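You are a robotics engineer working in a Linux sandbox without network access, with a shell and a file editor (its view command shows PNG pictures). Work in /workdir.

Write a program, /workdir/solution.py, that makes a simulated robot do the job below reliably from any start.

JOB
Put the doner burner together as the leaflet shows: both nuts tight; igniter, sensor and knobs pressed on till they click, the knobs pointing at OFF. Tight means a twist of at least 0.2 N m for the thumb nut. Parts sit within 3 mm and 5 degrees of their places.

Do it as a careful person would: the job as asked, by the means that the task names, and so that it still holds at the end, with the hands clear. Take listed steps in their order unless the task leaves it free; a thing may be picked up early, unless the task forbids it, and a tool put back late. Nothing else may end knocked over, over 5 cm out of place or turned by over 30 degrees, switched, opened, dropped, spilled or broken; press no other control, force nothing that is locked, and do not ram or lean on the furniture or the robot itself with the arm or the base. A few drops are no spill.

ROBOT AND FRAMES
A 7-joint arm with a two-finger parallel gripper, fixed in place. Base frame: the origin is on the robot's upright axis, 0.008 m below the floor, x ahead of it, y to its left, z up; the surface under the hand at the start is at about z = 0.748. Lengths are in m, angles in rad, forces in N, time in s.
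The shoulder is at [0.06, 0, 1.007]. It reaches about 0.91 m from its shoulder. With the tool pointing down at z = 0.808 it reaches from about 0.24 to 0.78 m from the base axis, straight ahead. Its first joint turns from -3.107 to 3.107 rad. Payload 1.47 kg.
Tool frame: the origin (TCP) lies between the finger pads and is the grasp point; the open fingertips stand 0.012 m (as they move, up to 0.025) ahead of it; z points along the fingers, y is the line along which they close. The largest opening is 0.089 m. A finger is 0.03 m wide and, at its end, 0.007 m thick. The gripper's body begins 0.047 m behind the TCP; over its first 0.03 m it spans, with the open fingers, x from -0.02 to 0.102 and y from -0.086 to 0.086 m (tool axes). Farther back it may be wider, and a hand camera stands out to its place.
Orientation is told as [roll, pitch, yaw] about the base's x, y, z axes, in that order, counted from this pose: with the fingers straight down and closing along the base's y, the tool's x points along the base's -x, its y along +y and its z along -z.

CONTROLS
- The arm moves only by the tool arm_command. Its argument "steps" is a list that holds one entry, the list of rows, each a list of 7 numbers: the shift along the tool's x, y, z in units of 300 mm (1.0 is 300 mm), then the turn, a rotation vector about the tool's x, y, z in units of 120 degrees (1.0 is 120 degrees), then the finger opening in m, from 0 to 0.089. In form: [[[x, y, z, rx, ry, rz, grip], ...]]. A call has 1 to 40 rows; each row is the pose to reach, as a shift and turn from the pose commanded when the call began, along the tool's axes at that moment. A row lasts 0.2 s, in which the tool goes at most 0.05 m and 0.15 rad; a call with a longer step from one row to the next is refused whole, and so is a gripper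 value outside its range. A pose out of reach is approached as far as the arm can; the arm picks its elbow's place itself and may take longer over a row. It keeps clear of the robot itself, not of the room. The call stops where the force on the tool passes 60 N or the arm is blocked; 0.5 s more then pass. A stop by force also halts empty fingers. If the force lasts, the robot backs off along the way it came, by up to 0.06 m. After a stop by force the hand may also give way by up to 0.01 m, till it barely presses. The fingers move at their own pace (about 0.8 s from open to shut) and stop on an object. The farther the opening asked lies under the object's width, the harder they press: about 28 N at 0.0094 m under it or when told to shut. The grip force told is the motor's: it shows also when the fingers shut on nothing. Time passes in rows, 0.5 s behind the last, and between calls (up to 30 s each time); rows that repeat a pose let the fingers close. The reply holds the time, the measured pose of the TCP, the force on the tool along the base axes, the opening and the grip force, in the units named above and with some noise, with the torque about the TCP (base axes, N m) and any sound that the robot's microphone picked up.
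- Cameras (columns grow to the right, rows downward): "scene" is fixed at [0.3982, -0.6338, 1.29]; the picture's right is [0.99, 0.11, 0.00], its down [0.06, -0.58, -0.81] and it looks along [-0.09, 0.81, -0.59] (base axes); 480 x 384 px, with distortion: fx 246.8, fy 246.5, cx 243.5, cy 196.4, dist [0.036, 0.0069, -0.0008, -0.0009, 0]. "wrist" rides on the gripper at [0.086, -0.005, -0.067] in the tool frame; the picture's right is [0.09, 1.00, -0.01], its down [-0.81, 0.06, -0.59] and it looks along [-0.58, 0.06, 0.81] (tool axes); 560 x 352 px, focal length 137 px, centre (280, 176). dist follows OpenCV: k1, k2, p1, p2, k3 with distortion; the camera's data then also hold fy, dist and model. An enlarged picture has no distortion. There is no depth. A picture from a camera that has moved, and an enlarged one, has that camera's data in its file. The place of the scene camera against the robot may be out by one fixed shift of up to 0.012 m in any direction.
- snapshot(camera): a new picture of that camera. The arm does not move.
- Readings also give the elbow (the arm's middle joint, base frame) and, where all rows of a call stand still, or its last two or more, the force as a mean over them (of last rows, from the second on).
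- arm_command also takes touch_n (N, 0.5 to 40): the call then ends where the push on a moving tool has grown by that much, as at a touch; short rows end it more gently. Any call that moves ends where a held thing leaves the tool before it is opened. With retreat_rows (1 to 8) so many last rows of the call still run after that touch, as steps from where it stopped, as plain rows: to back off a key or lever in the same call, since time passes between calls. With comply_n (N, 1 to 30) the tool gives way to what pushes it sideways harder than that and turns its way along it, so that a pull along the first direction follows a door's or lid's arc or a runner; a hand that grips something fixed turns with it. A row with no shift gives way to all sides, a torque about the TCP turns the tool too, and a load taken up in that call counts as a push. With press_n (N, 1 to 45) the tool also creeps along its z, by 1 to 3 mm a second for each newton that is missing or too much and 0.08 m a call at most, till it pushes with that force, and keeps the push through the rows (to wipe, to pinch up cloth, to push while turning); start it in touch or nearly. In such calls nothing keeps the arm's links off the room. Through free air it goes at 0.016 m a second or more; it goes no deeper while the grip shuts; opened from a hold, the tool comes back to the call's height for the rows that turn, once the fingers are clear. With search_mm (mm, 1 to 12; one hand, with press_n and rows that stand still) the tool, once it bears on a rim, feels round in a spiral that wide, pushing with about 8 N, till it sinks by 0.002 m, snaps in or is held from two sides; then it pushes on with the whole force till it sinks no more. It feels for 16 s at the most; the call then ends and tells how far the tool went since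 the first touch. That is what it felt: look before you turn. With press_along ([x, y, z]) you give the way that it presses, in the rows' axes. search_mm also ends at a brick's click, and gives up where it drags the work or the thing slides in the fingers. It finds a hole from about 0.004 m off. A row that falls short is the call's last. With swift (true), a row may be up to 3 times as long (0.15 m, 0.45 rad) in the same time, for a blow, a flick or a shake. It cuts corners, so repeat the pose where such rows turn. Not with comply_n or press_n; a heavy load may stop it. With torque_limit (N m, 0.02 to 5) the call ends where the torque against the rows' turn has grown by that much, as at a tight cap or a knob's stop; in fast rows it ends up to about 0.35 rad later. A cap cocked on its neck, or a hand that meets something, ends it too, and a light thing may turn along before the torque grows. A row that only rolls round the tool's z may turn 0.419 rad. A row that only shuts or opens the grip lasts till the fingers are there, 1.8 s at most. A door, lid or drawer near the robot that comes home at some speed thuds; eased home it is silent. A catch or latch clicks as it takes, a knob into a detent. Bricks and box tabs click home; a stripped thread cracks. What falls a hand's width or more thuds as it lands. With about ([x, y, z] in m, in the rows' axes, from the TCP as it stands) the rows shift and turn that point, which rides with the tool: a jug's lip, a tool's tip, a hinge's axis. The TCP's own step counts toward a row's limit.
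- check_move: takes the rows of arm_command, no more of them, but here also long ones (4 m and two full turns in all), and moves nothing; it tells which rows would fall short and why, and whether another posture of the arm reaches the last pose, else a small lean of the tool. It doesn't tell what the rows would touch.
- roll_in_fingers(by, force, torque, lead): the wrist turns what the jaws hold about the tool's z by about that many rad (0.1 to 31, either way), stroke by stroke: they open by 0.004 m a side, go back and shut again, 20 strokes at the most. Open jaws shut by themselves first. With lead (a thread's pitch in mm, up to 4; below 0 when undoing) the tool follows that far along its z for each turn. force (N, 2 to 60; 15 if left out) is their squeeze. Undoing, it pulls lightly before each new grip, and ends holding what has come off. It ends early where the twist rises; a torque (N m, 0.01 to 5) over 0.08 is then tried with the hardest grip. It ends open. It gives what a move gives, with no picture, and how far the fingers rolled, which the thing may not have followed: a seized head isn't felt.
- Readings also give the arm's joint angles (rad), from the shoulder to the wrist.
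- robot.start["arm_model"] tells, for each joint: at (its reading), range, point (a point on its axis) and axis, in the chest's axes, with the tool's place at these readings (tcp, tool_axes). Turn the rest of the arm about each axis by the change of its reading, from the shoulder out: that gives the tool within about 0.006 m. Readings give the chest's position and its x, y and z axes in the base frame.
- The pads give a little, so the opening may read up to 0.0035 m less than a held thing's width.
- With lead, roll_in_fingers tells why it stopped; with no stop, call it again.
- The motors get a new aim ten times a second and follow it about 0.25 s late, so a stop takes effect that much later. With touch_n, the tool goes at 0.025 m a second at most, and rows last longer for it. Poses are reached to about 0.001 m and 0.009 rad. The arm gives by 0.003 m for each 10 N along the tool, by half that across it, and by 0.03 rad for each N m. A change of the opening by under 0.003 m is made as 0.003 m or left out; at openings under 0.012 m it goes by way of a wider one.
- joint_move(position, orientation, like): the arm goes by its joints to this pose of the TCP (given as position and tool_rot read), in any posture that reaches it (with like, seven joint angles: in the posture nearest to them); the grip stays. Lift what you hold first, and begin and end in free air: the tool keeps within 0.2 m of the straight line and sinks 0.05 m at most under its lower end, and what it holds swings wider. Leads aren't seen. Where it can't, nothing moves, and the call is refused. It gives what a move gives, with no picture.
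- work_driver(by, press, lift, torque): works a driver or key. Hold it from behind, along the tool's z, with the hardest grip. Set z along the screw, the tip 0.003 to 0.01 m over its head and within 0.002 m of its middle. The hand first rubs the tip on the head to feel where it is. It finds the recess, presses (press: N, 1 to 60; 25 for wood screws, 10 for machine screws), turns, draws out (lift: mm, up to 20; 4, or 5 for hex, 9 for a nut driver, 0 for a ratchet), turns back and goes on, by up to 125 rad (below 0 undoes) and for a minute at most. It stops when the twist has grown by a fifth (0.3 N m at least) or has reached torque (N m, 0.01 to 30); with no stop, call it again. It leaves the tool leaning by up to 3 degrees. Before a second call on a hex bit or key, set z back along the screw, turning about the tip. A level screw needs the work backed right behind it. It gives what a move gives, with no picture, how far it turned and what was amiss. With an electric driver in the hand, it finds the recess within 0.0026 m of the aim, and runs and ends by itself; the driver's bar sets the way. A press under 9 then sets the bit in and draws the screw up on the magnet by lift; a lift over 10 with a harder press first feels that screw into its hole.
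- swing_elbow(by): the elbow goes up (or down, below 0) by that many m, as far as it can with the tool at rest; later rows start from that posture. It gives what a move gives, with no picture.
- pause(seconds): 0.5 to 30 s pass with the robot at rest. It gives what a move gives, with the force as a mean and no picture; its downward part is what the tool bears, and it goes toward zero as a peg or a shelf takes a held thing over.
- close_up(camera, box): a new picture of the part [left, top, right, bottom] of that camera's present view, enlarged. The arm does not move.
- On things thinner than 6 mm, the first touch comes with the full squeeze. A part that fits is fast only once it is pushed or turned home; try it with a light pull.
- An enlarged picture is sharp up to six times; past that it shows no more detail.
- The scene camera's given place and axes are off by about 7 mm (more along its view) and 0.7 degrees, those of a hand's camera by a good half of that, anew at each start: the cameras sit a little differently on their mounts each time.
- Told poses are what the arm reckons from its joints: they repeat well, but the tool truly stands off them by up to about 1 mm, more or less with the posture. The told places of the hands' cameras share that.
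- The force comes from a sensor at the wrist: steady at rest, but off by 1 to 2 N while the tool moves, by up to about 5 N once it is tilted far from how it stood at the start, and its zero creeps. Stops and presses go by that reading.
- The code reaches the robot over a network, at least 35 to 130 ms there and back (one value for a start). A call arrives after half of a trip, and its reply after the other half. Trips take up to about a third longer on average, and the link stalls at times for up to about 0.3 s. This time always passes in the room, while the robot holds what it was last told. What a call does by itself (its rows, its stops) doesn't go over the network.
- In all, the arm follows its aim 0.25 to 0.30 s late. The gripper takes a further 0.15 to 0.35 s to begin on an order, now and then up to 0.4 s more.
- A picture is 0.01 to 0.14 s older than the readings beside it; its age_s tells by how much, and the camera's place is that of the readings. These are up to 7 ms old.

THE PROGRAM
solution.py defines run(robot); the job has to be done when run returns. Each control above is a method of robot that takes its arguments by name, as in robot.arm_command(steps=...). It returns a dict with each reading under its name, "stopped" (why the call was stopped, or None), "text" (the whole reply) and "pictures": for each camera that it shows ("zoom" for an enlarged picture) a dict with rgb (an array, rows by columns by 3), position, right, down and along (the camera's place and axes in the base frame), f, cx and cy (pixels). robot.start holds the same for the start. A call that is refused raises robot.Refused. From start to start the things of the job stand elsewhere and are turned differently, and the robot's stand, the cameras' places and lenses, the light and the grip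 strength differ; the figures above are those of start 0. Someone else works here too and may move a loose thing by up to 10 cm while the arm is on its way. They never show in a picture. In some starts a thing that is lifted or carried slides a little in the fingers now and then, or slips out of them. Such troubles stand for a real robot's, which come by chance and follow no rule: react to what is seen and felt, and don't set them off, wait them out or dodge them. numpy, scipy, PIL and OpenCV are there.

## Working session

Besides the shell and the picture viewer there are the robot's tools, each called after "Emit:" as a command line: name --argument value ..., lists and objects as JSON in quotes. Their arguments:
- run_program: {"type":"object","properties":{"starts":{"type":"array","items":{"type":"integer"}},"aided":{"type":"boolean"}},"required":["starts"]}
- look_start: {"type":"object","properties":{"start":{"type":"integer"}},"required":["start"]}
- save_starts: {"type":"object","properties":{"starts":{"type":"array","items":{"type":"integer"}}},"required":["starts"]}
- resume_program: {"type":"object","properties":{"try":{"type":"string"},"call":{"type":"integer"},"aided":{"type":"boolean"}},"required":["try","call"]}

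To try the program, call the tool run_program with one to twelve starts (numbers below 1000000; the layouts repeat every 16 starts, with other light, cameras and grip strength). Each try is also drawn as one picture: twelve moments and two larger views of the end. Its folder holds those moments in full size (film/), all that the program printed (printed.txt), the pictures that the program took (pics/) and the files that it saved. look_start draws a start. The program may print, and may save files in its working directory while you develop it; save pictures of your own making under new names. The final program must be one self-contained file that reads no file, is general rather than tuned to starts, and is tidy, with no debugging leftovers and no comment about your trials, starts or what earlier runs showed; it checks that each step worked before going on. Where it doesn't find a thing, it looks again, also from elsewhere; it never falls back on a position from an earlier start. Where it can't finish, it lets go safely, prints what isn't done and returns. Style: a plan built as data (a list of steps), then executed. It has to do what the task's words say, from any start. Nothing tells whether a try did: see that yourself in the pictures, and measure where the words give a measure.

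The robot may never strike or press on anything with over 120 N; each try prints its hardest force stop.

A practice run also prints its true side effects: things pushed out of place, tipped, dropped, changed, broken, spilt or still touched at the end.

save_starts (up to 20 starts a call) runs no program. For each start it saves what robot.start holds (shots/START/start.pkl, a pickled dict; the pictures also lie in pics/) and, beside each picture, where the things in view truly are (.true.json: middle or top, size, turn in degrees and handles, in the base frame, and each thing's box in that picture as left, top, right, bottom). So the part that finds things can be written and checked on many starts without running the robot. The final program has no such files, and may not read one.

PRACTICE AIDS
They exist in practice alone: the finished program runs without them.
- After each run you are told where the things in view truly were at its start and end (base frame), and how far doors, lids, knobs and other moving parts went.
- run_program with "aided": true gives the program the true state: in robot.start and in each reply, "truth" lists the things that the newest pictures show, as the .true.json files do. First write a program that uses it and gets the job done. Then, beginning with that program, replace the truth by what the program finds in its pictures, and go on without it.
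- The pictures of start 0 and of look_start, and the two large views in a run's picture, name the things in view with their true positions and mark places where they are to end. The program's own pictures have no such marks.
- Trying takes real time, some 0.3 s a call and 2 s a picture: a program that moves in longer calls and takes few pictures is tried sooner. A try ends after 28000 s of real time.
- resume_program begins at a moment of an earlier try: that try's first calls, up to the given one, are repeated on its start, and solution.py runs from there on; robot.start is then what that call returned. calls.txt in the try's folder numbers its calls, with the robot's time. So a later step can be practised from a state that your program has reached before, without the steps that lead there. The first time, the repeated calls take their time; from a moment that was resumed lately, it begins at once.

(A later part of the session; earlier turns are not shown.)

Emit:
run_program --starts '[312,313,314,315,316,317,318,319,320,321,322,323]'

```text
start 312: the program ran to its end; ended at 1754 s after 1132 calls; force stops 0; side effects: none; picture: runs/048_start312/film.png
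truly, at the start (base frame, m): burner case middle [0.725, 0.194, 0.792], turned -73.0 degrees; burner tile middle [0.438, 0.471, 0.755], turned -44.0 degrees; burner tile middle [0.682, 0.459, 0.755], turned -125.0 degrees; burner tile middle [0.344, 0.226, 0.755], turned 30.0 degrees; burner tile middle [0.467, 0.629, 0.755], turned 122.0 degrees; burner guard middle [0.517, 0.262, 0.766], turned -96.0 degrees; spacer middle [0.523, -0.252, 0.76], turned 158.0 degrees; spacer middle [0.62, -0.015, 0.76], turned -13.0 degrees; thumb nut middle [0.744, -0.092, 0.764], turned -104.0 degrees; gas knob middle [0.55, -0.112, 0.763], turned -166.0 degrees; spark igniter middle [0.717, -0.154, 0.781], turned -49.0 degrees; thumb nut middle [0.835, -0.109, 0.756], turned -124.0 degrees; gas knob middle [0.627, -0.259, 0.77], turned 16.0 degrees; flame sensor middle [0.753, -0.22, 0.781], turned 95.0 degrees; guard rest middle [0.537, 0.266, 0.756], turned -86.0 degrees
truly, at the end (base frame, m): burner case middle [0.735, 0.201, 0.792], turned -78.0 degrees; burner tile middle [0.786, 0.119, 0.798], turned 102.0 degrees; burner tile middle [0.746, 0.318, 0.798], turned -78.0 degrees; burner tile middle [0.759, 0.251, 0.798], turned 102.0 degrees; burner tile middle [0.772, 0.185, 0.798], turned -78.0 degrees; burner guard middle [0.766, 0.219, 0.817], turned -78.0 degrees; thumb nut middle [0.798, 0.066, 0.827], turned -161.0 degrees; gas knob middle [0.675, 0.323, 0.81], turned -79.0 degrees; spark igniter middle [0.71, 0.276, 0.817], turned -16.0 degrees; thumb nut middle [0.735, 0.372, 0.827], turned -146.0 degrees; gas knob middle [0.723, 0.087, 0.81], turned -78.0 degrees; flame sensor middle [0.737, 0.144, 0.817], turned 120.0 degrees; burner leaflet middle [0.945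, 0.252, 0.873], turned -78.0 degrees; parts board middle [0.689, -0.153, 0.76], turned -85.0 degrees; guard rest middle [0.537, 0.266, 0.756], turned -86.0 degrees
tile 1: the fingers did not get hold of the tile
spacer 2: the arm was stopped (stopped in row 12: the held thing left the tool; the commanded pose is now the measured one)
The burner is put together.

start 313: the program ran to its end; ended at 1534 s after 972 calls; force stops 0; side effects: none; picture: runs/048_start313/film.png
truly, at the start (base frame, m): burner case middle [0.709, 0.039, 0.793], turned -92.0 degrees; burner tile middle [0.519, 0.399, 0.755], turned 79.0 degrees; burner tile middle [0.385, 0.11, 0.755], turned 13.0 degrees; burner tile middle [0.511, 0.263, 0.755], turned 142.0 degrees; burner tile middle [0.629, 0.405, 0.755], turned -86.0 degrees; burner guard middle [0.535, 0.022, 0.767], turned 113.0 degrees; spacer middle [0.439, -0.005, 0.76], turned 130.0 degrees; spacer middle [0.724, -0.378, 0.76], turned -22.0 degrees; thumb nut middle [0.753, -0.258, 0.756], turned 45.0 degrees; gas knob middle [0.517, -0.254, 0.77], turned -168.0 degrees; spark igniter middle [0.595, -0.392, 0.782], turned -113.0 degrees; thumb nut middle [0.489, -0.012, 0.756], turned 118.0 degrees; gas knob middle [0.62, -0.462, 0.763], turned -117.0 degrees; flame sensor middle [0.597, -0.299, 0.782], turned 80.0 degrees; parts board middle [0.538, -0.302, 0.76], turned -71.0 degrees
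truly, at the end (base frame, m): burner case middle [0.71, 0.039, 0.793], turned -92.0 degrees; burner tile middle [0.745, 0.014, 0.799], turned 88.0 degrees; burner tile middle [0.746, 0.084, 0.799], turned 88.0 degrees; burner tile middle [0.749, 0.154, 0.799], turned -92.0 degrees; burner tile middle [0.742, -0.055, 0.799], turned 88.0 degrees; burner guard middle [0.746, 0.049, 0.818], turned -92.0 degrees; spacer middle [0.751, 0.211, 0.803], turned 59.0 degrees; thumb nut middle [0.751, 0.21, 0.829], turned -161.0 degrees; gas knob middle [0.679, 0.176, 0.811], turned -92.0 degrees; spark igniter middle [0.703, 0.121, 0.819], turned -70.0 degrees; thumb nut middle [0.74, -0.111, 0.829], turned 4.0 degrees; gas knob middle [0.671, -0.072, 0.811], turned -91.0 degrees; flame sensor middle [0.698, -0.018, 0.819], turned 104.0 degrees; guard rest middle [0.554, 0.027, 0.756], turned -80.0 degrees; burner leaflet middle [0.961, 0.111, 0.876], turned -72.0 degrees; parts board middle [0.538, -0.302, 0.76], turned -71.0 degrees
tile 3: the fingers did not get hold of the tile
nut 2: the arm was stopped (stopped in row 3: the held thing left the tool; the commanded pose is now the measured one)
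The burner is put together.

start 314: the program ran to its end; ended at 1617 s after 1028 calls; force stops 0; side effects: none; picture: runs/048_start314/film.png
truly, at the start (base frame, m): burner case middle [0.723, 0.026, 0.778], turned -85.0 degrees; burner tile middle [0.593, 0.542, 0.738], turned -160.0 degrees; burner tile middle [0.763, 0.371, 0.738], turned -91.0 degrees; burner tile middle [0.444, 0.381, 0.738], turned -8.0 degrees; burner tile middle [0.629, 0.341, 0.738], turned -35.0 degrees; burner guard middle [0.55, 0.078, 0.75], turned 83.0 degrees; spacer middle [0.503, -0.154, 0.743], turned -39.0 degrees; spacer middle [0.381, -0.31, 0.743], turned 161.0 degrees; thumb nut middle [0.759, -0.297, 0.739], turned -57.0 degrees; gas knob middle [0.624, -0.367, 0.754], turned -52.0 degrees; spark igniter middle [0.687, -0.37, 0.766], turned 158.0 degrees; thumb nut middle [0.594, -0.256, 0.747], turned -117.0 degrees; gas knob middle [0.549, -0.477, 0.746], turned 153.0 degrees; flame sensor middle [0.67, -0.305, 0.766], turned -55.0 degrees; guard rest middle [0.55, 0.078, 0.739], turned -97.0 degrees
truly, at the end (base frame, m): burner case middle [0.774, 0.009, 0.778], turned -72.0 degrees; burner tile middle [0.839, -0.072, 0.784], turned 108.0 degrees; burner tile middle [0.815, -0.002, 0.784], turned 108.0 degrees; burner tile middle [0.769, 0.136, 0.784], turned 108.0 degrees; burner tile middle [0.792, 0.067, 0.784], turned 108.0 degrees; burner guard middle [0.804, 0.031, 0.804], turned 108.0 degrees; spacer middle [0.752, 0.193, 0.789], turned -139.0 degrees; thumb nut middle [0.752, 0.192, 0.816], turned 5.0 degrees; gas knob middle [0.775, -0.115, 0.797], turned -72.0 degrees; spark igniter middle [0.737, 0.087, 0.805],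 turned -154.0 degrees; thumb nut middle [0.857, -0.129, 0.816], turned -67.0 degrees; gas knob middle [0.693, 0.133, 0.797], turned -72.0 degrees; flame sensor middle [0.783, -0.052, 0.805], turned -8.0 degrees; burner leaflet middle [0.969, 0.05, 0.854], turned -83.0 degrees; parts board middle [0.606, -0.306, 0.743], turned -73.0 degrees; guard rest middle [0.55, 0.078, 0.739], turned -97.0 degrees
The burner is put together.

start 315: the program ran to its end; ended at 1530 s after 943 calls; force stops 0; side effects: none; picture: runs/048_start315/film.png
truly, at the start (base frame, m): burner case middle [0.649, 0.099, 0.777], turned -64.0 degrees; burner tile middle [0.355, 0.44, 0.738], turned -44.0 degrees; burner tile middle [0.754, 0.421, 0.738], turned -36.0 degrees; burner tile middle [0.659, 0.355, 0.738], turned 155.0 degrees; burner tile middle [0.531, 0.398, 0.738], turned -7.0 degrees; burner guard middle [0.456, 0.095, 0.75], turned 103.0 degrees; spacer middle [0.527, -0.105, 0.742], turned -84.0 degrees; spacer middle [0.528, -0.393, 0.742], turned -148.0 degrees; thumb nut middle [0.463, -0.45, 0.738], turned 146.0 degrees; gas knob middle [0.344, -0.25, 0.745], turned 162.0 degrees; spark igniter middle [0.694, -0.357, 0.765], turned 56.0 degrees; thumb nut middle [0.421, -0.386, 0.738], turned -51.0 degrees; gas knob middle [0.631, -0.373, 0.753], turned -22.0 degrees; flame sensor middle [0.719, -0.375, 0.765], turned -119.0 degrees; guard rest middle [0.442, 0.118, 0.738], turned -72.0 degrees
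truly, at the end (base frame, m): burner case middle [0.648, 0.098, 0.777], turned -64.0 degrees; burner tile middle [0.722, 0.029, 0.783], turned 116.0 degrees; burner tile middle [0.691, 0.093, 0.783], turned 116.0 degrees; burner tile middle [0.66, 0.157, 0.783], turned 116.0 degrees; burner tile middle [0.629, 0.222, 0.783], turned -64.0 degrees; burner guard middle [0.675, 0.124, 0.803], turned -64.0 degrees; spacer middle [0.602, 0.275, 0.787], turned 3.0 degrees; thumb nut middle [0.603, 0.275, 0.814], turned 147.0 degrees; gas knob middle [0.666, -0.022, 0.796], turned -64.0 degrees; spark igniter middle [0.602, 0.17, 0.803], turned 93.0 degrees; thumb nut middle [0.748, -0.025, 0.814], turned -81.0 degrees; gas knob middle [0.554, 0.209, 0.796], turned -64.0 degrees; flame sensor middle [0.665, 0.04, 0.803], turned -78.0 degrees; burner leaflet middle [0.938, 0.05, 0.863], turned -86.0 degrees; guard rest middle [0.442, 0.118, 0.738], turned -72.0 degrees; parts board middle [0.648, -0.333, 0.742], turned -55.0 degrees
tile 3: the fingers did not get hold of the tile
nut 2: the arm was stopped (stopped in row 1: the held thing left the tool; the commanded pose is now the measured one)
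The burner is put together.

start 316: the program ran to its end; ended at 1632 s after 1004 calls; force stops 0; side effects: none; picture: runs/048_start316/film.png
truly, at the start (base frame, m): burner case middle [0.698, -0.09, 0.784], turned -84.0 degrees; burner tile middle [0.637, 0.158, 0.744], turned 86.0 degrees; burner tile middle [0.709, 0.232, 0.744], turned -52.0 degrees; burner tile middle [0.634, 0.283, 0.744], turned 135.0 degrees; burner tile middle [0.336, 0.062, 0.744], turned 71.0 degrees; burner guard middle [0.516, -0.097, 0.756], turned 88.0 degrees; spacer middle [0.462, -0.196, 0.749], turned 55.0 degrees; spacer middle [0.454, -0.275, 0.749], turned 105.0 degrees; thumb nut middle [0.729, -0.359, 0.745], turned 96.0 degrees; gas knob middle [0.501, -0.425, 0.761], turned -119.0 degrees; spark igniter middle [0.609, -0.474, 0.773], turned -102.0 degrees; thumb nut middle [0.438, -0.353, 0.745], turned -79.0 degrees; gas knob middle [0.4, -0.479, 0.752], turned 93.0 degrees; flame sensor middle [0.574, -0.551, 0.773], turned 1.0 degrees; parts board middle [0.555, -0.45, 0.749], turned -94.0 degrees; guard rest middle [0.533, -0.085, 0.745], turned -89.0 degrees
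truly, at the end (base frame, m): burner case middle [0.698, -0.09, 0.784], turned -84.0 degrees; burner tile middle [0.744, -0.184, 0.79], turned -84.0 degrees; burner tile middle [0.737, -0.111, 0.79], turned -84.0 degrees; burner tile middle [0.73, -0.039, 0.79], turned 95.0 degrees; burner tile middle [0.722, 0.034, 0.79], turned -85.0 degrees; burner guard middle [0.733, -0.075, 0.81], turned -85.0 degrees; spacer middle [0.717, 0.092, 0.795], turned 126.0 degrees; thumb nut middle [0.75, -0.242, 0.822], turned -6.0 degrees; gas knob middle [0.672, -0.211, 0.803], turned -84.0 degrees; spark igniter middle [0.68, -0.007, 0.811], turned -52.0 degrees; thumb nut middle [0.717, 0.093, 0.822], turned -138.0 degrees; gas knob middle [0.647, 0.048, 0.803], turned -85.0 degrees; flame sensor middle [0.694, -0.151, 0.811], turned 35.0 degrees; burner leaflet middle [0.943, -0.122, 0.874], turned -92.0 degrees; guard rest middle [0.534, -0.085, 0.745], turned -90.0 degrees; parts board middle [0.555, -0.45, 0.749], turned -94.0 degrees
tile 3: the arm was stopped (stopped in row 3: the held thing left the tool; the commanded pose is now the measured one)
guard: the arm was stopped (stopped in row 3: the held thing left the tool; the commanded pose is now the measured one)
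The burner is put together.

start 317: the program ran to its end; ended at 1647 s after 1010 calls; force stops 0; side effects: none; picture: runs/048_start317/film.png
truly, at the start (base frame, m): burner case middle [0.655, 0.205, 0.785], turned -90.0 degrees; burner tile middle [0.421, 0.466, 0.746], turned -171.0 degrees; burner tile middle [0.314, 0.566, 0.746], turned 135.0 degrees; burner tile middle [0.365, 0.213, 0.746], turned -49.0 degrees; burner tile middle [0.615, 0.531, 0.746], turned -48.0 degrees; burner guard middle [0.508, 0.222, 0.758], turned -94.0 degrees; spacer middle [0.505, -0.354, 0.75], turned 18.0 degrees; spacer middle [0.703, -0.069, 0.75], turned 68.0 degrees; thumb nut middle [0.592, -0.1, 0.755], turned -152.0 degrees; gas knob middle [0.463, -0.175, 0.754], turned -159.0 degrees; spark igniter middle [0.679, -0.228, 0.774], turned -115.0 degrees; thumb nut middle [0.86, -0.068, 0.746], turned -86.0 degrees; gas knob middle [0.591, -0.356, 0.754], turned -97.0 degrees; flame sensor middle [0.645, -0.177, 0.774], turned 49.0 degrees; guard rest middle [0.514, 0.216, 0.747], turned -86.0 degrees
truly, at the end (base frame, m): burner case middle [0.654, 0.205, 0.785], turned -90.0 degrees; burner tile middle [0.691, 0.253, 0.791], turned -90.0 degrees; burner tile middle [0.69, 0.111, 0.791], turned 90.0 degrees; burner tile middle [0.691, 0.326, 0.791], turned 90.0 degrees; burner tile middle [0.69, 0.182, 0.791], turned 90.0 degrees; burner guard middle [0.691, 0.218, 0.811], turned -90.0 degrees; spacer middle [0.691, 0.385, 0.796], turned 109.0 degrees; thumb nut middle [0.69, 0.051, 0.822], turned -157.0 degrees; gas knob middle [0.617, 0.089, 0.804], turned -90.0 degrees; spark igniter middle [0.644, 0.29, 0.812], turned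 -53.0 degrees; thumb nut middle [0.69, 0.384, 0.822], turned -42.0 degrees; gas knob middle [0.618, 0.346, 0.804], turned -90.0 degrees; flame sensor middle [0.644, 0.146, 0.812], turned 79.0 degrees; guard rest middle [0.514, 0.216, 0.747], turned -86.0 degrees; parts board middle [0.618, -0.161, 0.75], turned -61.0 degrees; burner leaflet middle [0.897, 0.308, 0.868], turned -82.0 degrees
knob 1: the arm was stopped (stopped in row 6: the held thing left the tool; the commanded pose is now the measured one)
The burner is put together.

start 318: the program ran to its end; ended at 1538 s after 942 calls; force stops 0; side effects: none; picture: runs/048_start318/film.png
truly, at the start (base frame, m): burner case middle [0.7, 0.169, 0.791], turned -72.0 degrees; burner tile middle [0.561, 0.454, 0.752], turned 101.0 degrees; burner tile middle [0.298, 0.396, 0.752], turned 51.0 degrees; burner tile middle [0.543, 0.586, 0.752], turned 178.0 degrees; burner tile middle [0.777, 0.412, 0.752], turned 78.0 degrees; burner guard middle [0.492, 0.218, 0.763], turned 89.0 degrees; spacer middle [0.758, -0.152, 0.756], turned 15.0 degrees; spacer middle [0.503, -0.281, 0.756], turned -125.0 degrees; thumb nut middle [0.835, -0.163, 0.752], turned 84.0 degrees; gas knob middle [0.562, -0.266, 0.768], turned -37.0 degrees; thumb nut middle [0.392, -0.25, 0.752], turned 177.0 degrees; gas knob middle [0.494, -0.343, 0.76], turned 7.0 degrees; parts board middle [0.61, -0.238, 0.756], turned -94.0 degrees
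truly, at the end (base frame, m): burner case middle [0.702, 0.169, 0.791], turned -72.0 degrees; burner tile middle [0.72, 0.225, 0.796], turned 108.0 degrees; burner tile middle [0.742, 0.158, 0.796], turned -72.0 degrees; burner tile middle [0.698, 0.293, 0.796], turned -72.0 degrees; burner tile middle [0.765, 0.092, 0.796], turned -72.0 degrees; burner guard middle [0.732, 0.192, 0.816], turned -72.0 degrees; spacer middle [0.68, 0.347, 0.801], turned -93.0 degrees; thumb nut middle [0.783, 0.037, 0.827], turned 32.0 degrees; gas knob middle [0.703, 0.049, 0.809], turned -71.0 degrees; spark igniter middle [0.666, 0.244, 0.817], turned -168.0 degrees; thumb nut middle [0.68, 0.347, 0.827], turned 78.0 degrees; gas knob middle [0.623, 0.289, 0.809], turned -72.0 degrees; flame sensor middle [0.711, 0.11, 0.817], turned 15.0 degrees; burner leaflet middle [0.944, 0.126, 0.877], turned -90.0 degrees; guard rest middle [0.492, 0.218, 0.752], turned -91.0 degrees; parts board middle [0.611, -0.238, 0.756], turned -94.0 degrees
The burner is put together.

start 319: the program ran to its end; ended at 1957 s after 1057 calls; force stops 0; side effects: none; picture: runs/048_start319/film.png
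truly, at the start (base frame, m): burner case middle [0.701, -0.066, 0.781], turned -80.0 degrees; burner tile middle [0.548, 0.196, 0.743], turned 69.0 degrees; burner tile middle [0.33, 0.118, 0.743], turned -14.0 degrees; burner tile middle [0.556, 0.43, 0.743], turned 60.0 degrees; burner tile middle [0.654, 0.291, 0.743], turned 158.0 degrees; burner guard middle [0.54, -0.052, 0.754], turned -94.0 degrees; spacer middle [0.522, -0.26, 0.747], turned 67.0 degrees; spacer middle [0.474, -0.363, 0.747], turned -80.0 degrees; thumb nut middle [0.467, -0.2, 0.744], turned 175.0 degrees; gas knob middle [0.579, -0.428, 0.758], turned -96.0 degrees; spark igniter middle [0.631, -0.462, 0.769], turned -47.0 degrees; thumb nut middle [0.363, -0.038, 0.744], turned -2.0 degrees; gas knob middle [0.351, -0.461, 0.75], turned -8.0 degrees; flame sensor middle [0.66, -0.424, 0.769], turned -137.0 degrees; parts board middle [0.609, -0.4, 0.747], turned -99.0 degrees
truly, at the end (base frame, m): burner case middle [0.701, -0.066, 0.781], turned -80.0 degrees; burner tile middle [0.727, -0.015, 0.786], turned -80.0 degrees; burner tile middle [0.714, 0.052, 0.786], turned -80.0 degrees; burner tile middle [0.751, -0.148, 0.786], turned -80.0 degrees; burner tile middle [0.738, -0.083, 0.786], turned 100.0 degrees; burner guard middle [0.726, -0.023, 0.813], turned -85.0 degrees; spacer middle [0.705, 0.107, 0.79], turned 109.0 degrees; thumb nut middle [0.552, 0.23, 0.744], turned -130.0 degrees; gas knob middle [0.579, -0.428, 0.758], turned -96.0 degrees; spark igniter middle [0.677, 0.011, 0.805], turned -11.0 degrees; thumb nut middle [0.363, -0.038, 0.744], turned -2.0 degrees; gas knob middle [0.351, -0.461, 0.75], turned -8.0 degrees; flame sensor middle [0.701, -0.123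, 0.805], turned -111.0 degrees; guard rest middle [0.532, -0.027, 0.743], turned -81.0 degrees
nut 1: the nut does not go in
nut 1: the nut does not go in
nut 1: the nut does not go in
nut 1: the nut does not go in
nut 1: the nut does not go in
nut 1: the nut does not go in
nut 1: the nut does not go in
nut 1: the nut does not go in
Stopped: nut 1 failed time and again. Not done: nut 1, nut 2, knob 1, knob 2.

start 320: the program ran to its end; ended at 1442 s after 912 calls; force stops 0; side effects: none; picture: runs/048_start320/film.png
truly, at the start (base frame, m): burner case middle [0.644, 0.073, 0.79], turned -98.0 degrees; burner tile middle [0.332, 0.197, 0.754], turned 71.0 degrees; burner tile middle [0.359, 0.438, 0.754], turned -8.0 degrees; burner tile middle [0.586, 0.398, 0.754], turned -162.0 degrees; burner tile middle [0.519, 0.446, 0.754], turned 31.0 degrees; burner guard middle [0.483, 0.131, 0.766], turned -83.0 degrees; spacer middle [0.496, -0.077, 0.758], turned -118.0 degrees; spacer middle [0.779, 0.026, 0.758], turned 4.0 degrees; thumb nut middle [0.748, -0.321, 0.754], turned 58.0 degrees; gas knob middle [0.54, -0.276, 0.769], turned -105.0 degrees; spark igniter middle [0.623, -0.317, 0.779], turned -154.0 degrees; thumb nut middle [0.405, -0.324, 0.754], turned -178.0 degrees; gas knob middle [0.576, -0.343, 0.769], turned -19.0 degrees; flame sensor middle [0.641, -0.277, 0.779], turned -18.0 degrees; parts board middle [0.585, -0.248, 0.758], turned -71.0 degrees; guard rest middle [0.467, 0.154, 0.755], turned -66.0 degrees
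truly, at the end (base frame, m): burner case middle [0.643, 0.073, 0.79], turned -98.0 degrees; burner tile middle [0.673, 0.047, 0.796], turned 83.0 degrees; burner tile middle [0.691, 0.179, 0.796], turned 82.0 degrees; burner tile middle [0.664, -0.019, 0.796], turned -97.0 degrees; burner tile middle [0.682, 0.113, 0.796], turned 82.0 degrees; burner guard middle [0.678, 0.08, 0.814], turned -98.0 degrees; spacer middle [0.697, 0.232, 0.8], turned -40.0 degrees; thumb nut middle [0.697, 0.232, 0.825], turned 166.0 degrees; gas knob middle [0.626, 0.206, 0.808], turned -98.0 degrees; spark igniter middle [0.643, 0.151, 0.815], turned -133.0 degrees; thumb nut middle [0.657, -0.073, 0.825], turned -81.0 degrees; gas knob middle [0.595, -0.029, 0.808], turned -97.0 degrees; flame sensor middle [0.626, 0.019, 0.815], turned 5.0 degrees; parts board middle [0.585, -0.248, 0.758], turned -71.0 degrees; guard rest middle [0.467, 0.154, 0.755], turned -66.0 degrees; burner leaflet middle [0.882, 0.184, 0.883], turned -79.0 degrees
The burner is put together.

start 321: the program ran to its end; ended at 1563 s after 993 calls; force stops 0; side effects: none; picture: runs/048_start321/film.png
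truly, at the start (base frame, m): burner case middle [0.653, 0.353, 0.779], turned -88.0 degrees; burner tile middle [0.37, 0.539, 0.743], turned 109.0 degrees; burner tile middle [0.25, 0.558, 0.743], turned -46.0 degrees; burner tile middle [0.461, 0.592, 0.743], turned -130.0 degrees; burner tile middle [0.284, 0.317, 0.743], turned 132.0 degrees; burner guard middle [0.498, 0.238, 0.755], turned -85.0 degrees; spacer middle [0.449, 0.097, 0.747], turned 6.0 degrees; spacer middle [0.428, 0.137, 0.747], turned -36.0 degrees; thumb nut middle [0.495, -0.123, 0.743], turned 59.0 degrees; gas knob middle [0.581, -0.068, 0.757], turned -107.0 degrees; spark igniter middle [0.678, -0.118, 0.768], turned -22.0 degrees; thumb nut middle [0.751, 0.019, 0.743], turned -85.0 degrees; gas knob middle [0.737, -0.086, 0.75], turned -21.0 degrees; flame sensor middle [0.658, -0.076, 0.768], turned -64.0 degrees; guard rest middle [0.511, 0.247, 0.744], turned -78.0 degrees
truly, at the end (base frame, m): burner case middle [0.653, 0.353, 0.779], turned -88.0 degrees; burner tile middle [0.683, 0.398, 0.784], turned 92.0 degrees; burner tile middle [0.689, 0.266, 0.784], turned -88.0 degrees; burner tile middle [0.687, 0.332, 0.784], turned -88.0 degrees; burner tile middle [0.681, 0.464, 0.784], turned 92.0 degrees; burner guard middle [0.685, 0.364, 0.802], turned -88.0 degrees; spacer middle [0.678, 0.517, 0.788], turned 123.0 degrees; thumb nut middle [0.679, 0.517, 0.813], turned 137.0 degrees; gas knob middle [0.614, 0.479, 0.796], turned -88.0 degrees; spark igniter middle [0.64, 0.429, 0.803], turned 26.0 degrees; thumb nut middle [0.692, 0.213, 0.813], turned -97.0 degrees; gas knob middle [0.624, 0.245, 0.796], turned -87.0 degrees; flame sensor middle [0.646, 0.298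, 0.803], turned -29.0 degrees; guard rest middle [0.511, 0.247, 0.744], turned -78.0 degrees; burner leaflet middle [0.92, 0.239, 0.88], turned -73.0 degrees
The burner is put together.

start 322: the program ran to its end; ended at 1570 s after 1022 calls; force stops 0; side effects: none; picture: runs/048_start322/film.png
truly, at the start (base frame, m): burner case middle [0.676, -0.073, 0.786], turned -114.0 degrees; burner tile middle [0.802, 0.209, 0.745], turned -75.0 degrees; burner tile middle [0.682, 0.259, 0.745], turned 68.0 degrees; burner tile middle [0.454, 0.054, 0.745], turned 119.0 degrees; burner tile middle [0.408, 0.22, 0.745], turned 1.0 degrees; burner guard middle [0.52, 0.03, 0.756], turned 66.0 degrees; spacer middle [0.494, -0.58, 0.75], turned 85.0 degrees; spacer middle [0.417, -0.151, 0.75], turned -106.0 degrees; thumb nut middle [0.485, -0.456, 0.754], turned 28.0 degrees; gas knob middle [0.429, -0.359, 0.761], turned 130.0 degrees; spark igniter middle [0.538, -0.398, 0.773], turned 173.0 degrees; thumb nut middle [0.63, -0.338, 0.745], turned 138.0 degrees; gas knob middle [0.272, -0.366, 0.753], turned -113.0 degrees; flame sensor middle [0.53, -0.459, 0.773], turned -173.0 degrees; parts board middle [0.507, -0.371, 0.75], turned -108.0 degrees
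truly, at the end (base frame, m): burner case middle [0.676, -0.073, 0.786], turned -114.0 degrees; burner tile middle [0.731, -0.043, 0.792], turned -114.0 degrees; burner tile middle [0.67, -0.179, 0.792], turned 66.0 degrees; burner tile middle [0.701, -0.111, 0.792], turned -115.0 degrees; burner tile middle [0.762, 0.026, 0.792], turned 66.0 degrees; burner guard middle [0.715, -0.077, 0.812], turned 66.0 degrees; spacer middle [0.787, 0.08, 0.796], turned 176.0 degrees; thumb nut middle [0.644, -0.234, 0.824], turned -33.0 degrees; gas knob middle [0.592, -0.167, 0.805], turned -114.0 degrees; spark igniter middle [0.703, 0.011, 0.813], turned -137.0 degrees; thumb nut middle [0.787, 0.081, 0.824], turned 122.0 degrees; gas knob middle [0.702, 0.076, 0.805], turned -114.0 degrees; flame sensor middle [0.641, -0.125, 0.813], turned -136.0 degrees; guard rest middle [0.54, 0.02, 0.745], turned -109.0 degrees; parts board middle [0.507, -0.371, 0.75], turned -108.0 degrees; burner leaflet middle [0.907, -0.13, 0.879], turned -107.0 degrees
The burner is put together.

start 323: the program ran to its end; ended at 1445 s after 929 calls; force stops 0; side effects: none; picture: runs/048_start323/film.png
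truly, at the start (base frame, m): burner case middle [0.673, -0.03, 0.794], turned -86.0 degrees; burner tile middle [0.684, 0.238, 0.755], turned 22.0 degrees; burner tile middle [0.324, 0.369, 0.755], turned 171.0 degrees; burner tile middle [0.426, 0.393, 0.755], turned -137.0 degrees; burner tile middle [0.514, 0.265, 0.755], turned -121.0 degrees; burner guard middle [0.413, -0.043, 0.766], turned 107.0 degrees; spacer middle [0.355, -0.281, 0.76], turned -52.0 degrees; spacer middle [0.591, -0.316, 0.768], turned -127.0 degrees; thumb nut middle [0.699, -0.525, 0.756], turned 103.0 degrees; gas knob middle [0.466, -0.349, 0.767], turned 177.0 degrees; spark igniter middle [0.613, -0.377, 0.782], turned 108.0 degrees; thumb nut middle [0.479, -0.249, 0.756], turned -1.0 degrees; gas knob middle [0.589, -0.424, 0.771], turned -57.0 degrees; flame sensor middle [0.629, -0.474, 0.782], turned -63.0 degrees; guard rest middle [0.435, -0.027, 0.756], turned -68.0 degrees
truly, at the end (base frame, m): burner case middle [0.673, -0.03, 0.794], turned -86.0 degrees; burner tile middle [0.715, -0.121, 0.799], turned -86.0 degrees; burner tile middle [0.699, 0.091, 0.799], turned -86.0 degrees; burner tile middle [0.705, 0.02, 0.799], turned 94.0 degrees; burner tile middle [0.71, -0.051, 0.799], turned 94.0 degrees; burner guard middle [0.707, -0.015, 0.819], turned 94.0 degrees; spacer middle [0.695, 0.147, 0.804], turned -5.0 degrees; thumb nut middle [0.694, 0.147, 0.83], turned -60.0 degrees; gas knob middle [0.646, -0.146, 0.812], turned -85.0 degrees; spark igniter middle [0.656, 0.052, 0.819], turned 147.0 degrees; thumb nut middle [0.72, -0.178, 0.83], turned 133.0 degrees; gas knob middle [0.626, 0.105, 0.812], turned -86.0 degrees; flame sensor middle [0.667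, -0.089, 0.819], turned -25.0 degrees; burner leaflet middle [0.87, -0.003, 0.878], turned -88.0 degrees; guard rest middle [0.435, -0.027, 0.756], turned -68.0 degrees; parts board middle [0.571, -0.384, 0.76], turned -76.0 degrees
spacer 2: the arm was stopped (stopped in row 4: the held thing left the tool; the commanded pose is now the measured one)
nut 2: the fingers did not get hold of the nut
The burner is put together.
```

```bash
cd /workdir; md5sum solution.py; ls runs/048_start319 runs/048_start319/film; ls runs/048_start319/pics | wc -l; ls runs/048_start319/pics | tail -4; sed -n '1,3p;560,575p' runs/048_start319/calls.txt | cut -c1-260; cat runs/048_start319/pics/$(ls runs/048_start319/pics | grep json | tail -1) | tr -d ' \n' | cut -c1-600
```

```text
7da1870edcd5fae77cc9eed87764f6e4  solution.py
runs/048_start319:
calls.txt
film
film.png
pics
printed.txt
solution.py

runs/048_start319/film:
00_0s.png
01_59s.png
02_96s.png
03_163s.png
04_289s.png
05_458s.png
06_629s.png
07_900s.png
08_1118s.png
09_1390s.png
10_1645s.png
11_1957s.png
408
996_zoom.json
996_zoom.png
999_zoom.json
999_zoom.png
1 0.1 s snapshot
2 3.1 s joint_move
3 5.0 s joint_move
560 842.2 s close_up
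561 849.2 s arm_command
562 850.3 s pause
563 850.5 s close_up
564 853.5 s arm_command
565 854.6 s pause
566 854.8 s close_up
567 857.9 s arm_command
568 859.0 s pause
569 859.1 s close_up
570 860.4 s arm_command
571 861.5 s pause
572 862.4 s arm_command
573 863.5 s pause
574 864.3 s arm_command
575 866.0 s arm_command
{"position":[0.6297,0.2009,0.9026],"right":[-0.3353,-0.9403,-0.0573],"down":[-0.8114,0.2573,0.525],"along":[-0.4789,0.2225,-0.8493],"f":701.6,"cx":251.9,"cy":239.8,"age_s":0.09}
```

View /workdir/runs/048_start319/film.png

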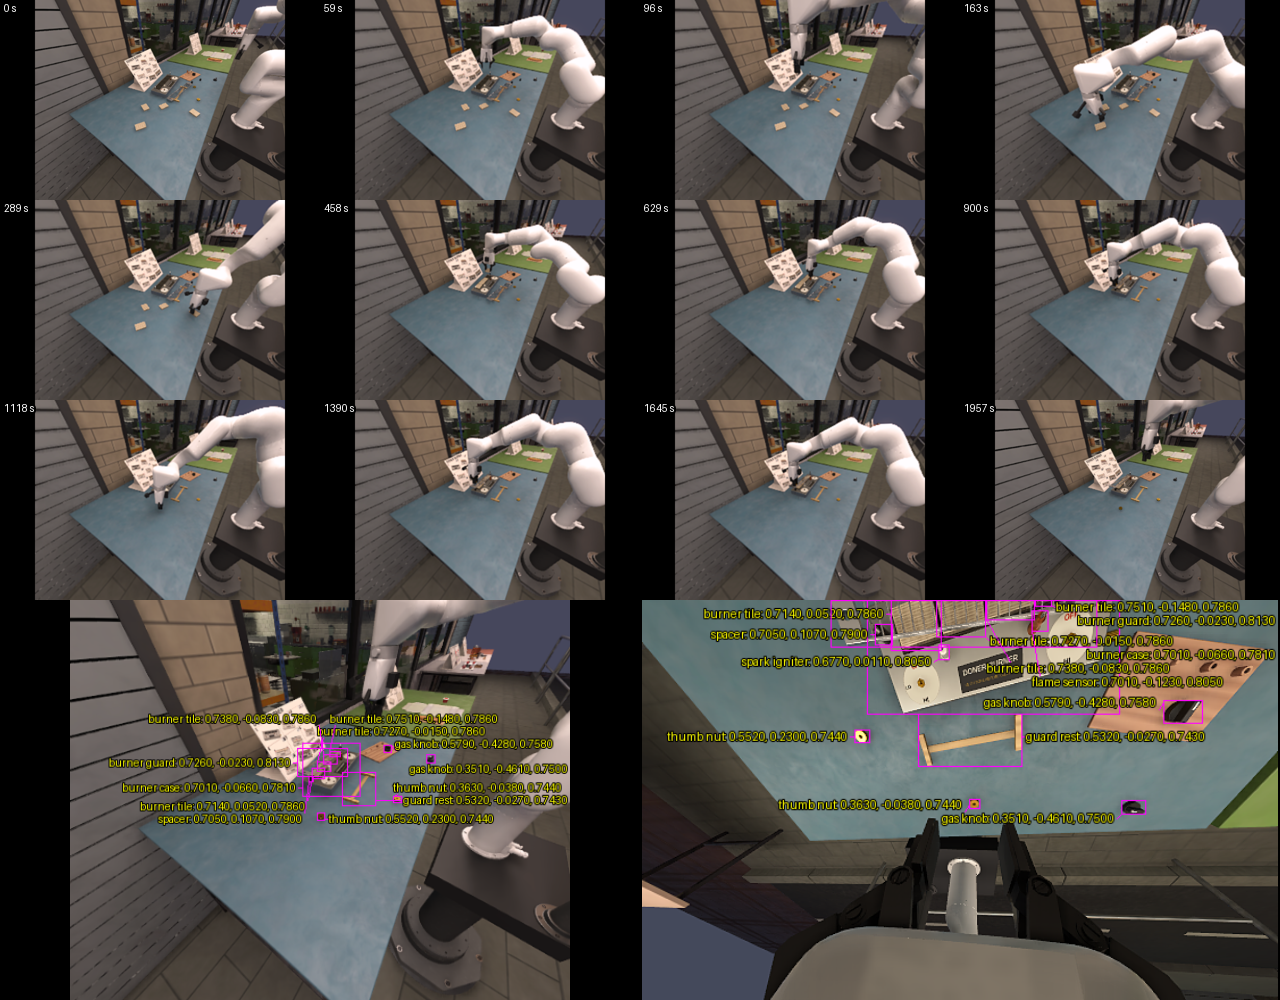

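```bash
cd /workdir && cat > tmp/p.py <<'E'
"""p.py out cols scale rundir from to [stride]: montage of a plain run's zoom pictures"""
import sys,glob,cv2,numpy as np,os
out,c,k,d=sys.argv[1],int(sys.argv[2]),float(sys.argv[3]),'/workdir/runs/'+sys.argv[4]
T={int(l.split()[0]):l.split()[1] for l in open(d+'/calls.txt')}
N=sorted(int(os.path.basename(f).split('_')[0]) for f in glob.glob(d+'/pics/*_zoom.png'))
N=[int(x) for x in sys.argv[5].split(',')] if ',' in sys.argv[5] else [n for n in N if int(sys.argv[5])<=n<=int(sys.argv[6])][::int(sys.argv[7]) if len(sys.argv)>7 else 1]
ims=[]
for n in N:
    im=cv2.resize(cv2.imread(f'{d}/pics/{n:03d}_zoom.png'),(int(560*k),int(352*k)),interpolation=cv2.INTER_AREA); cv2.putText(im,f'{n} {T.get(n)}s',(4,14),0,0.5,(0,255,255)); ims.append(im)
while len(ims)%c: ims.append(ims[0]*0)
cv2.imwrite(out,np.vstack([np.hstack(ims[i:i+c]) for i in range(0,len(ims),c)]))
E
python3 tmp/p.py tmp/a.png 4 0.8 048_start319 515 584; sed -n '520,560p' runs/048_start319/calls.txt | tr '\n' ';' | sed 's/arm_command/A/g'
```

```text
520 786.0 s close_up;521 788.5 s A;522 789.6 s pause;523 789.7 s close_up;524 798.0 s A;525 799.1 s pause;526 799.2 s close_up;527 800.5 s A;528 801.6 s pause;529 802.5 s A;530 803.6 s pause;531 804.5 s A;532 806.0 s A;533 807.4 s A;534 808.7 s A;535 811.0 s A;536 812.8 s A;537 813.9 s pause;538 814.0 s close_up;539 815.2 s pause;540 815.3 s close_up;541 819.5 s A;542 820.6 s pause;543 821.4 s A;544 822.5 s pause;545 823.4 s A;546 825.5 s A;547 826.9 s A;548 828.3 s A;549 830.0 s A;550 831.4 s A;551 832.9 s A;552 833.9 s A;553 836.8 s A;554 837.9 s pause;555 838.0 s close_up;556 839.7 s A;557 840.8 s pause;558 840.9 s close_up;559 842.0 s pause;560 842.2 s close_up;
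```

View /workdir/tmp/a.png

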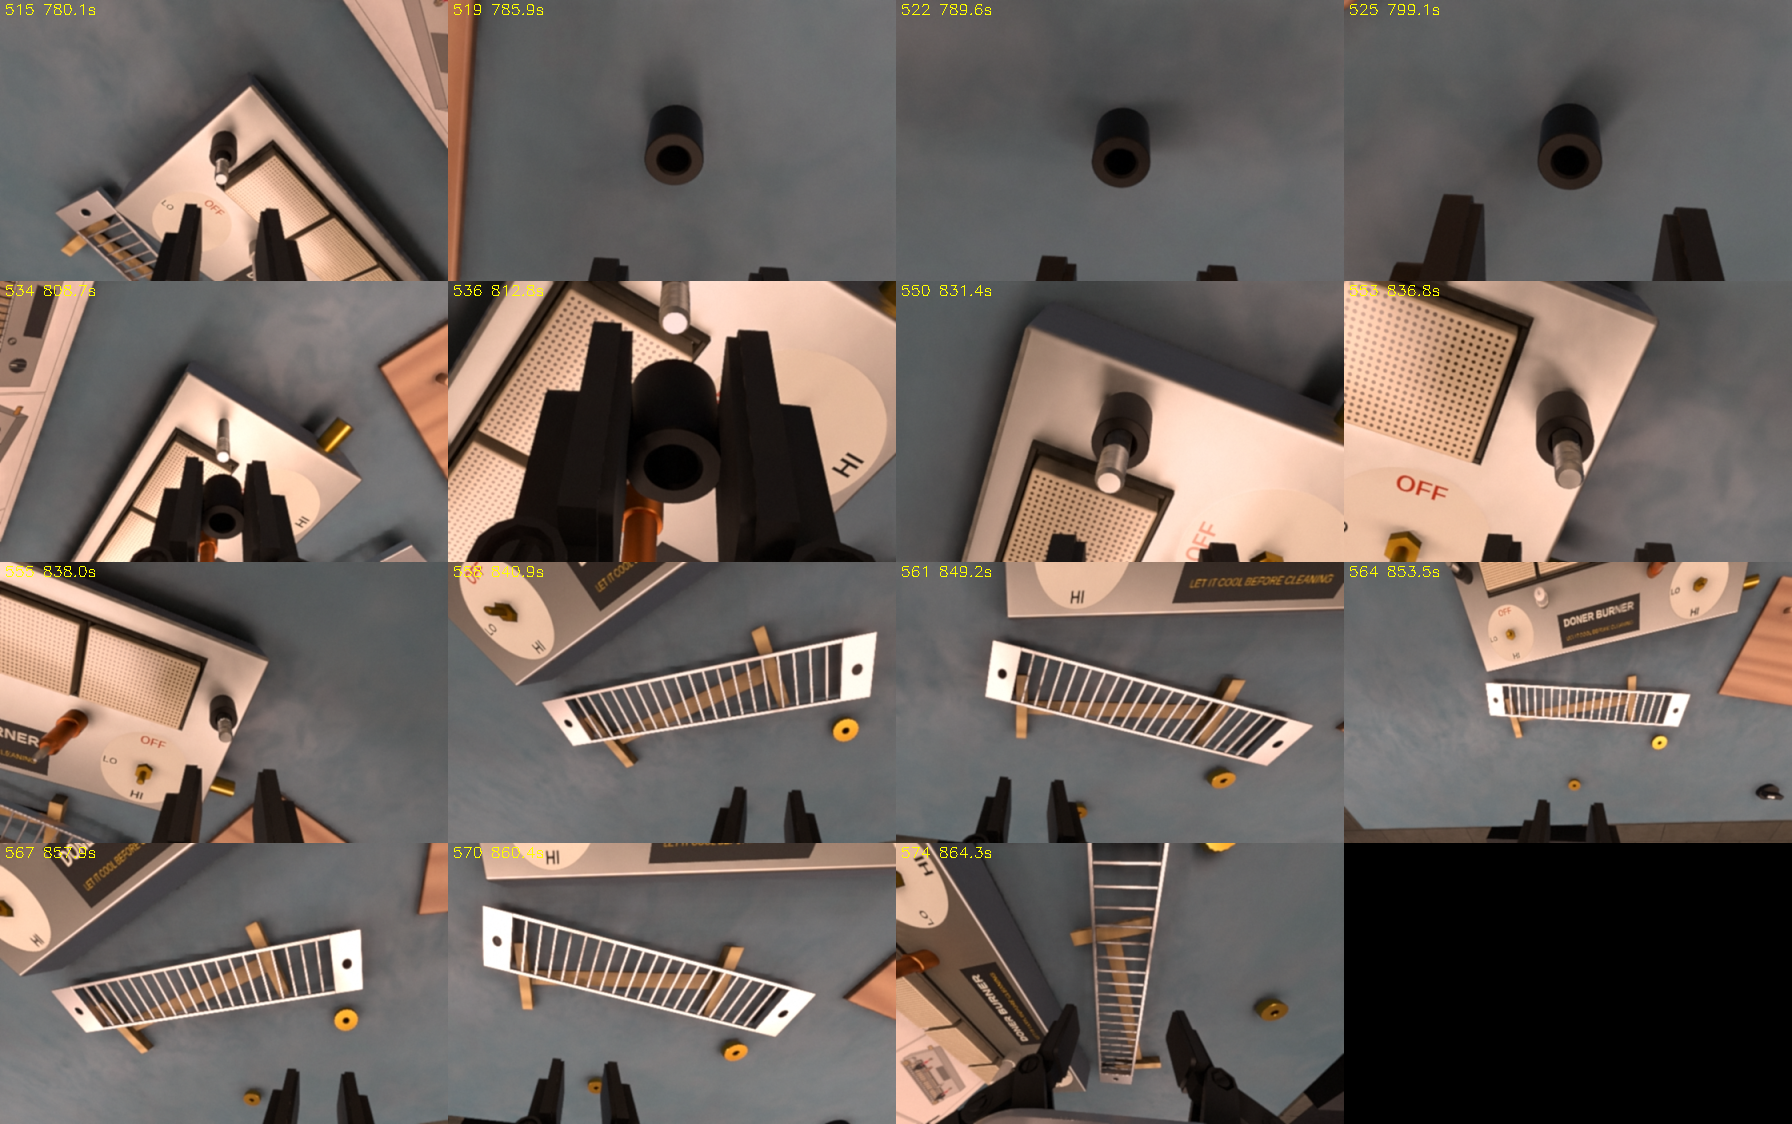

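```bash
cd /workdir && python3 tmp/p.py tmp/a.png 3 1.0 048_start319 575 640; sed -n '561,625p' runs/048_start319/calls.txt | tr '\n' ';' | sed 's/arm_command/A/g; s/ s / /g'
```

```text
561 849.2 A;562 850.3 pause;563 850.5 close_up;564 853.5 A;565 854.6 pause;566 854.8 close_up;567 857.9 A;568 859.0 pause;569 859.1 close_up;570 860.4 A;571 861.5 pause;572 862.4 A;573 863.5 pause;574 864.3 A;575 866.0 A;576 867.6 A;577 868.9 A;578 870.4 A;579 873.6 A;580 874.7 pause;581 874.8 close_up;582 876.0 pause;583 876.1 close_up;584 877.6 A;585 878.8 pause;586 879.6 A;587 880.7 pause;588 881.9 A;589 883.1 A;590 900.3 A;591 901.5 A;592 918.8 A;593 919.8 A;594 920.9 A;595 921.7 A;596 922.8 pause;597 923.0 close_up;598 924.1 pause;599 924.2 close_up;600 925.8 A;601 926.9 pause;602 927.7 A;603 928.8 pause;604 929.7 A;605 931.0 A;606 932.2 A;607 949.5 A;608 950.6 A;609 967.9 A;610 969.0 A;611 970.1 A;612 972.0 A;613 973.1 pause;614 973.2 close_up;615 974.6 A;616 975.9 A;617 978.8 A;618 980.1 A;619 981.8 A;620 982.9 A;621 984.1 A;622 986.4 A;623 987.5 pause;624 987.6 close_up;625 990.4 A;
```

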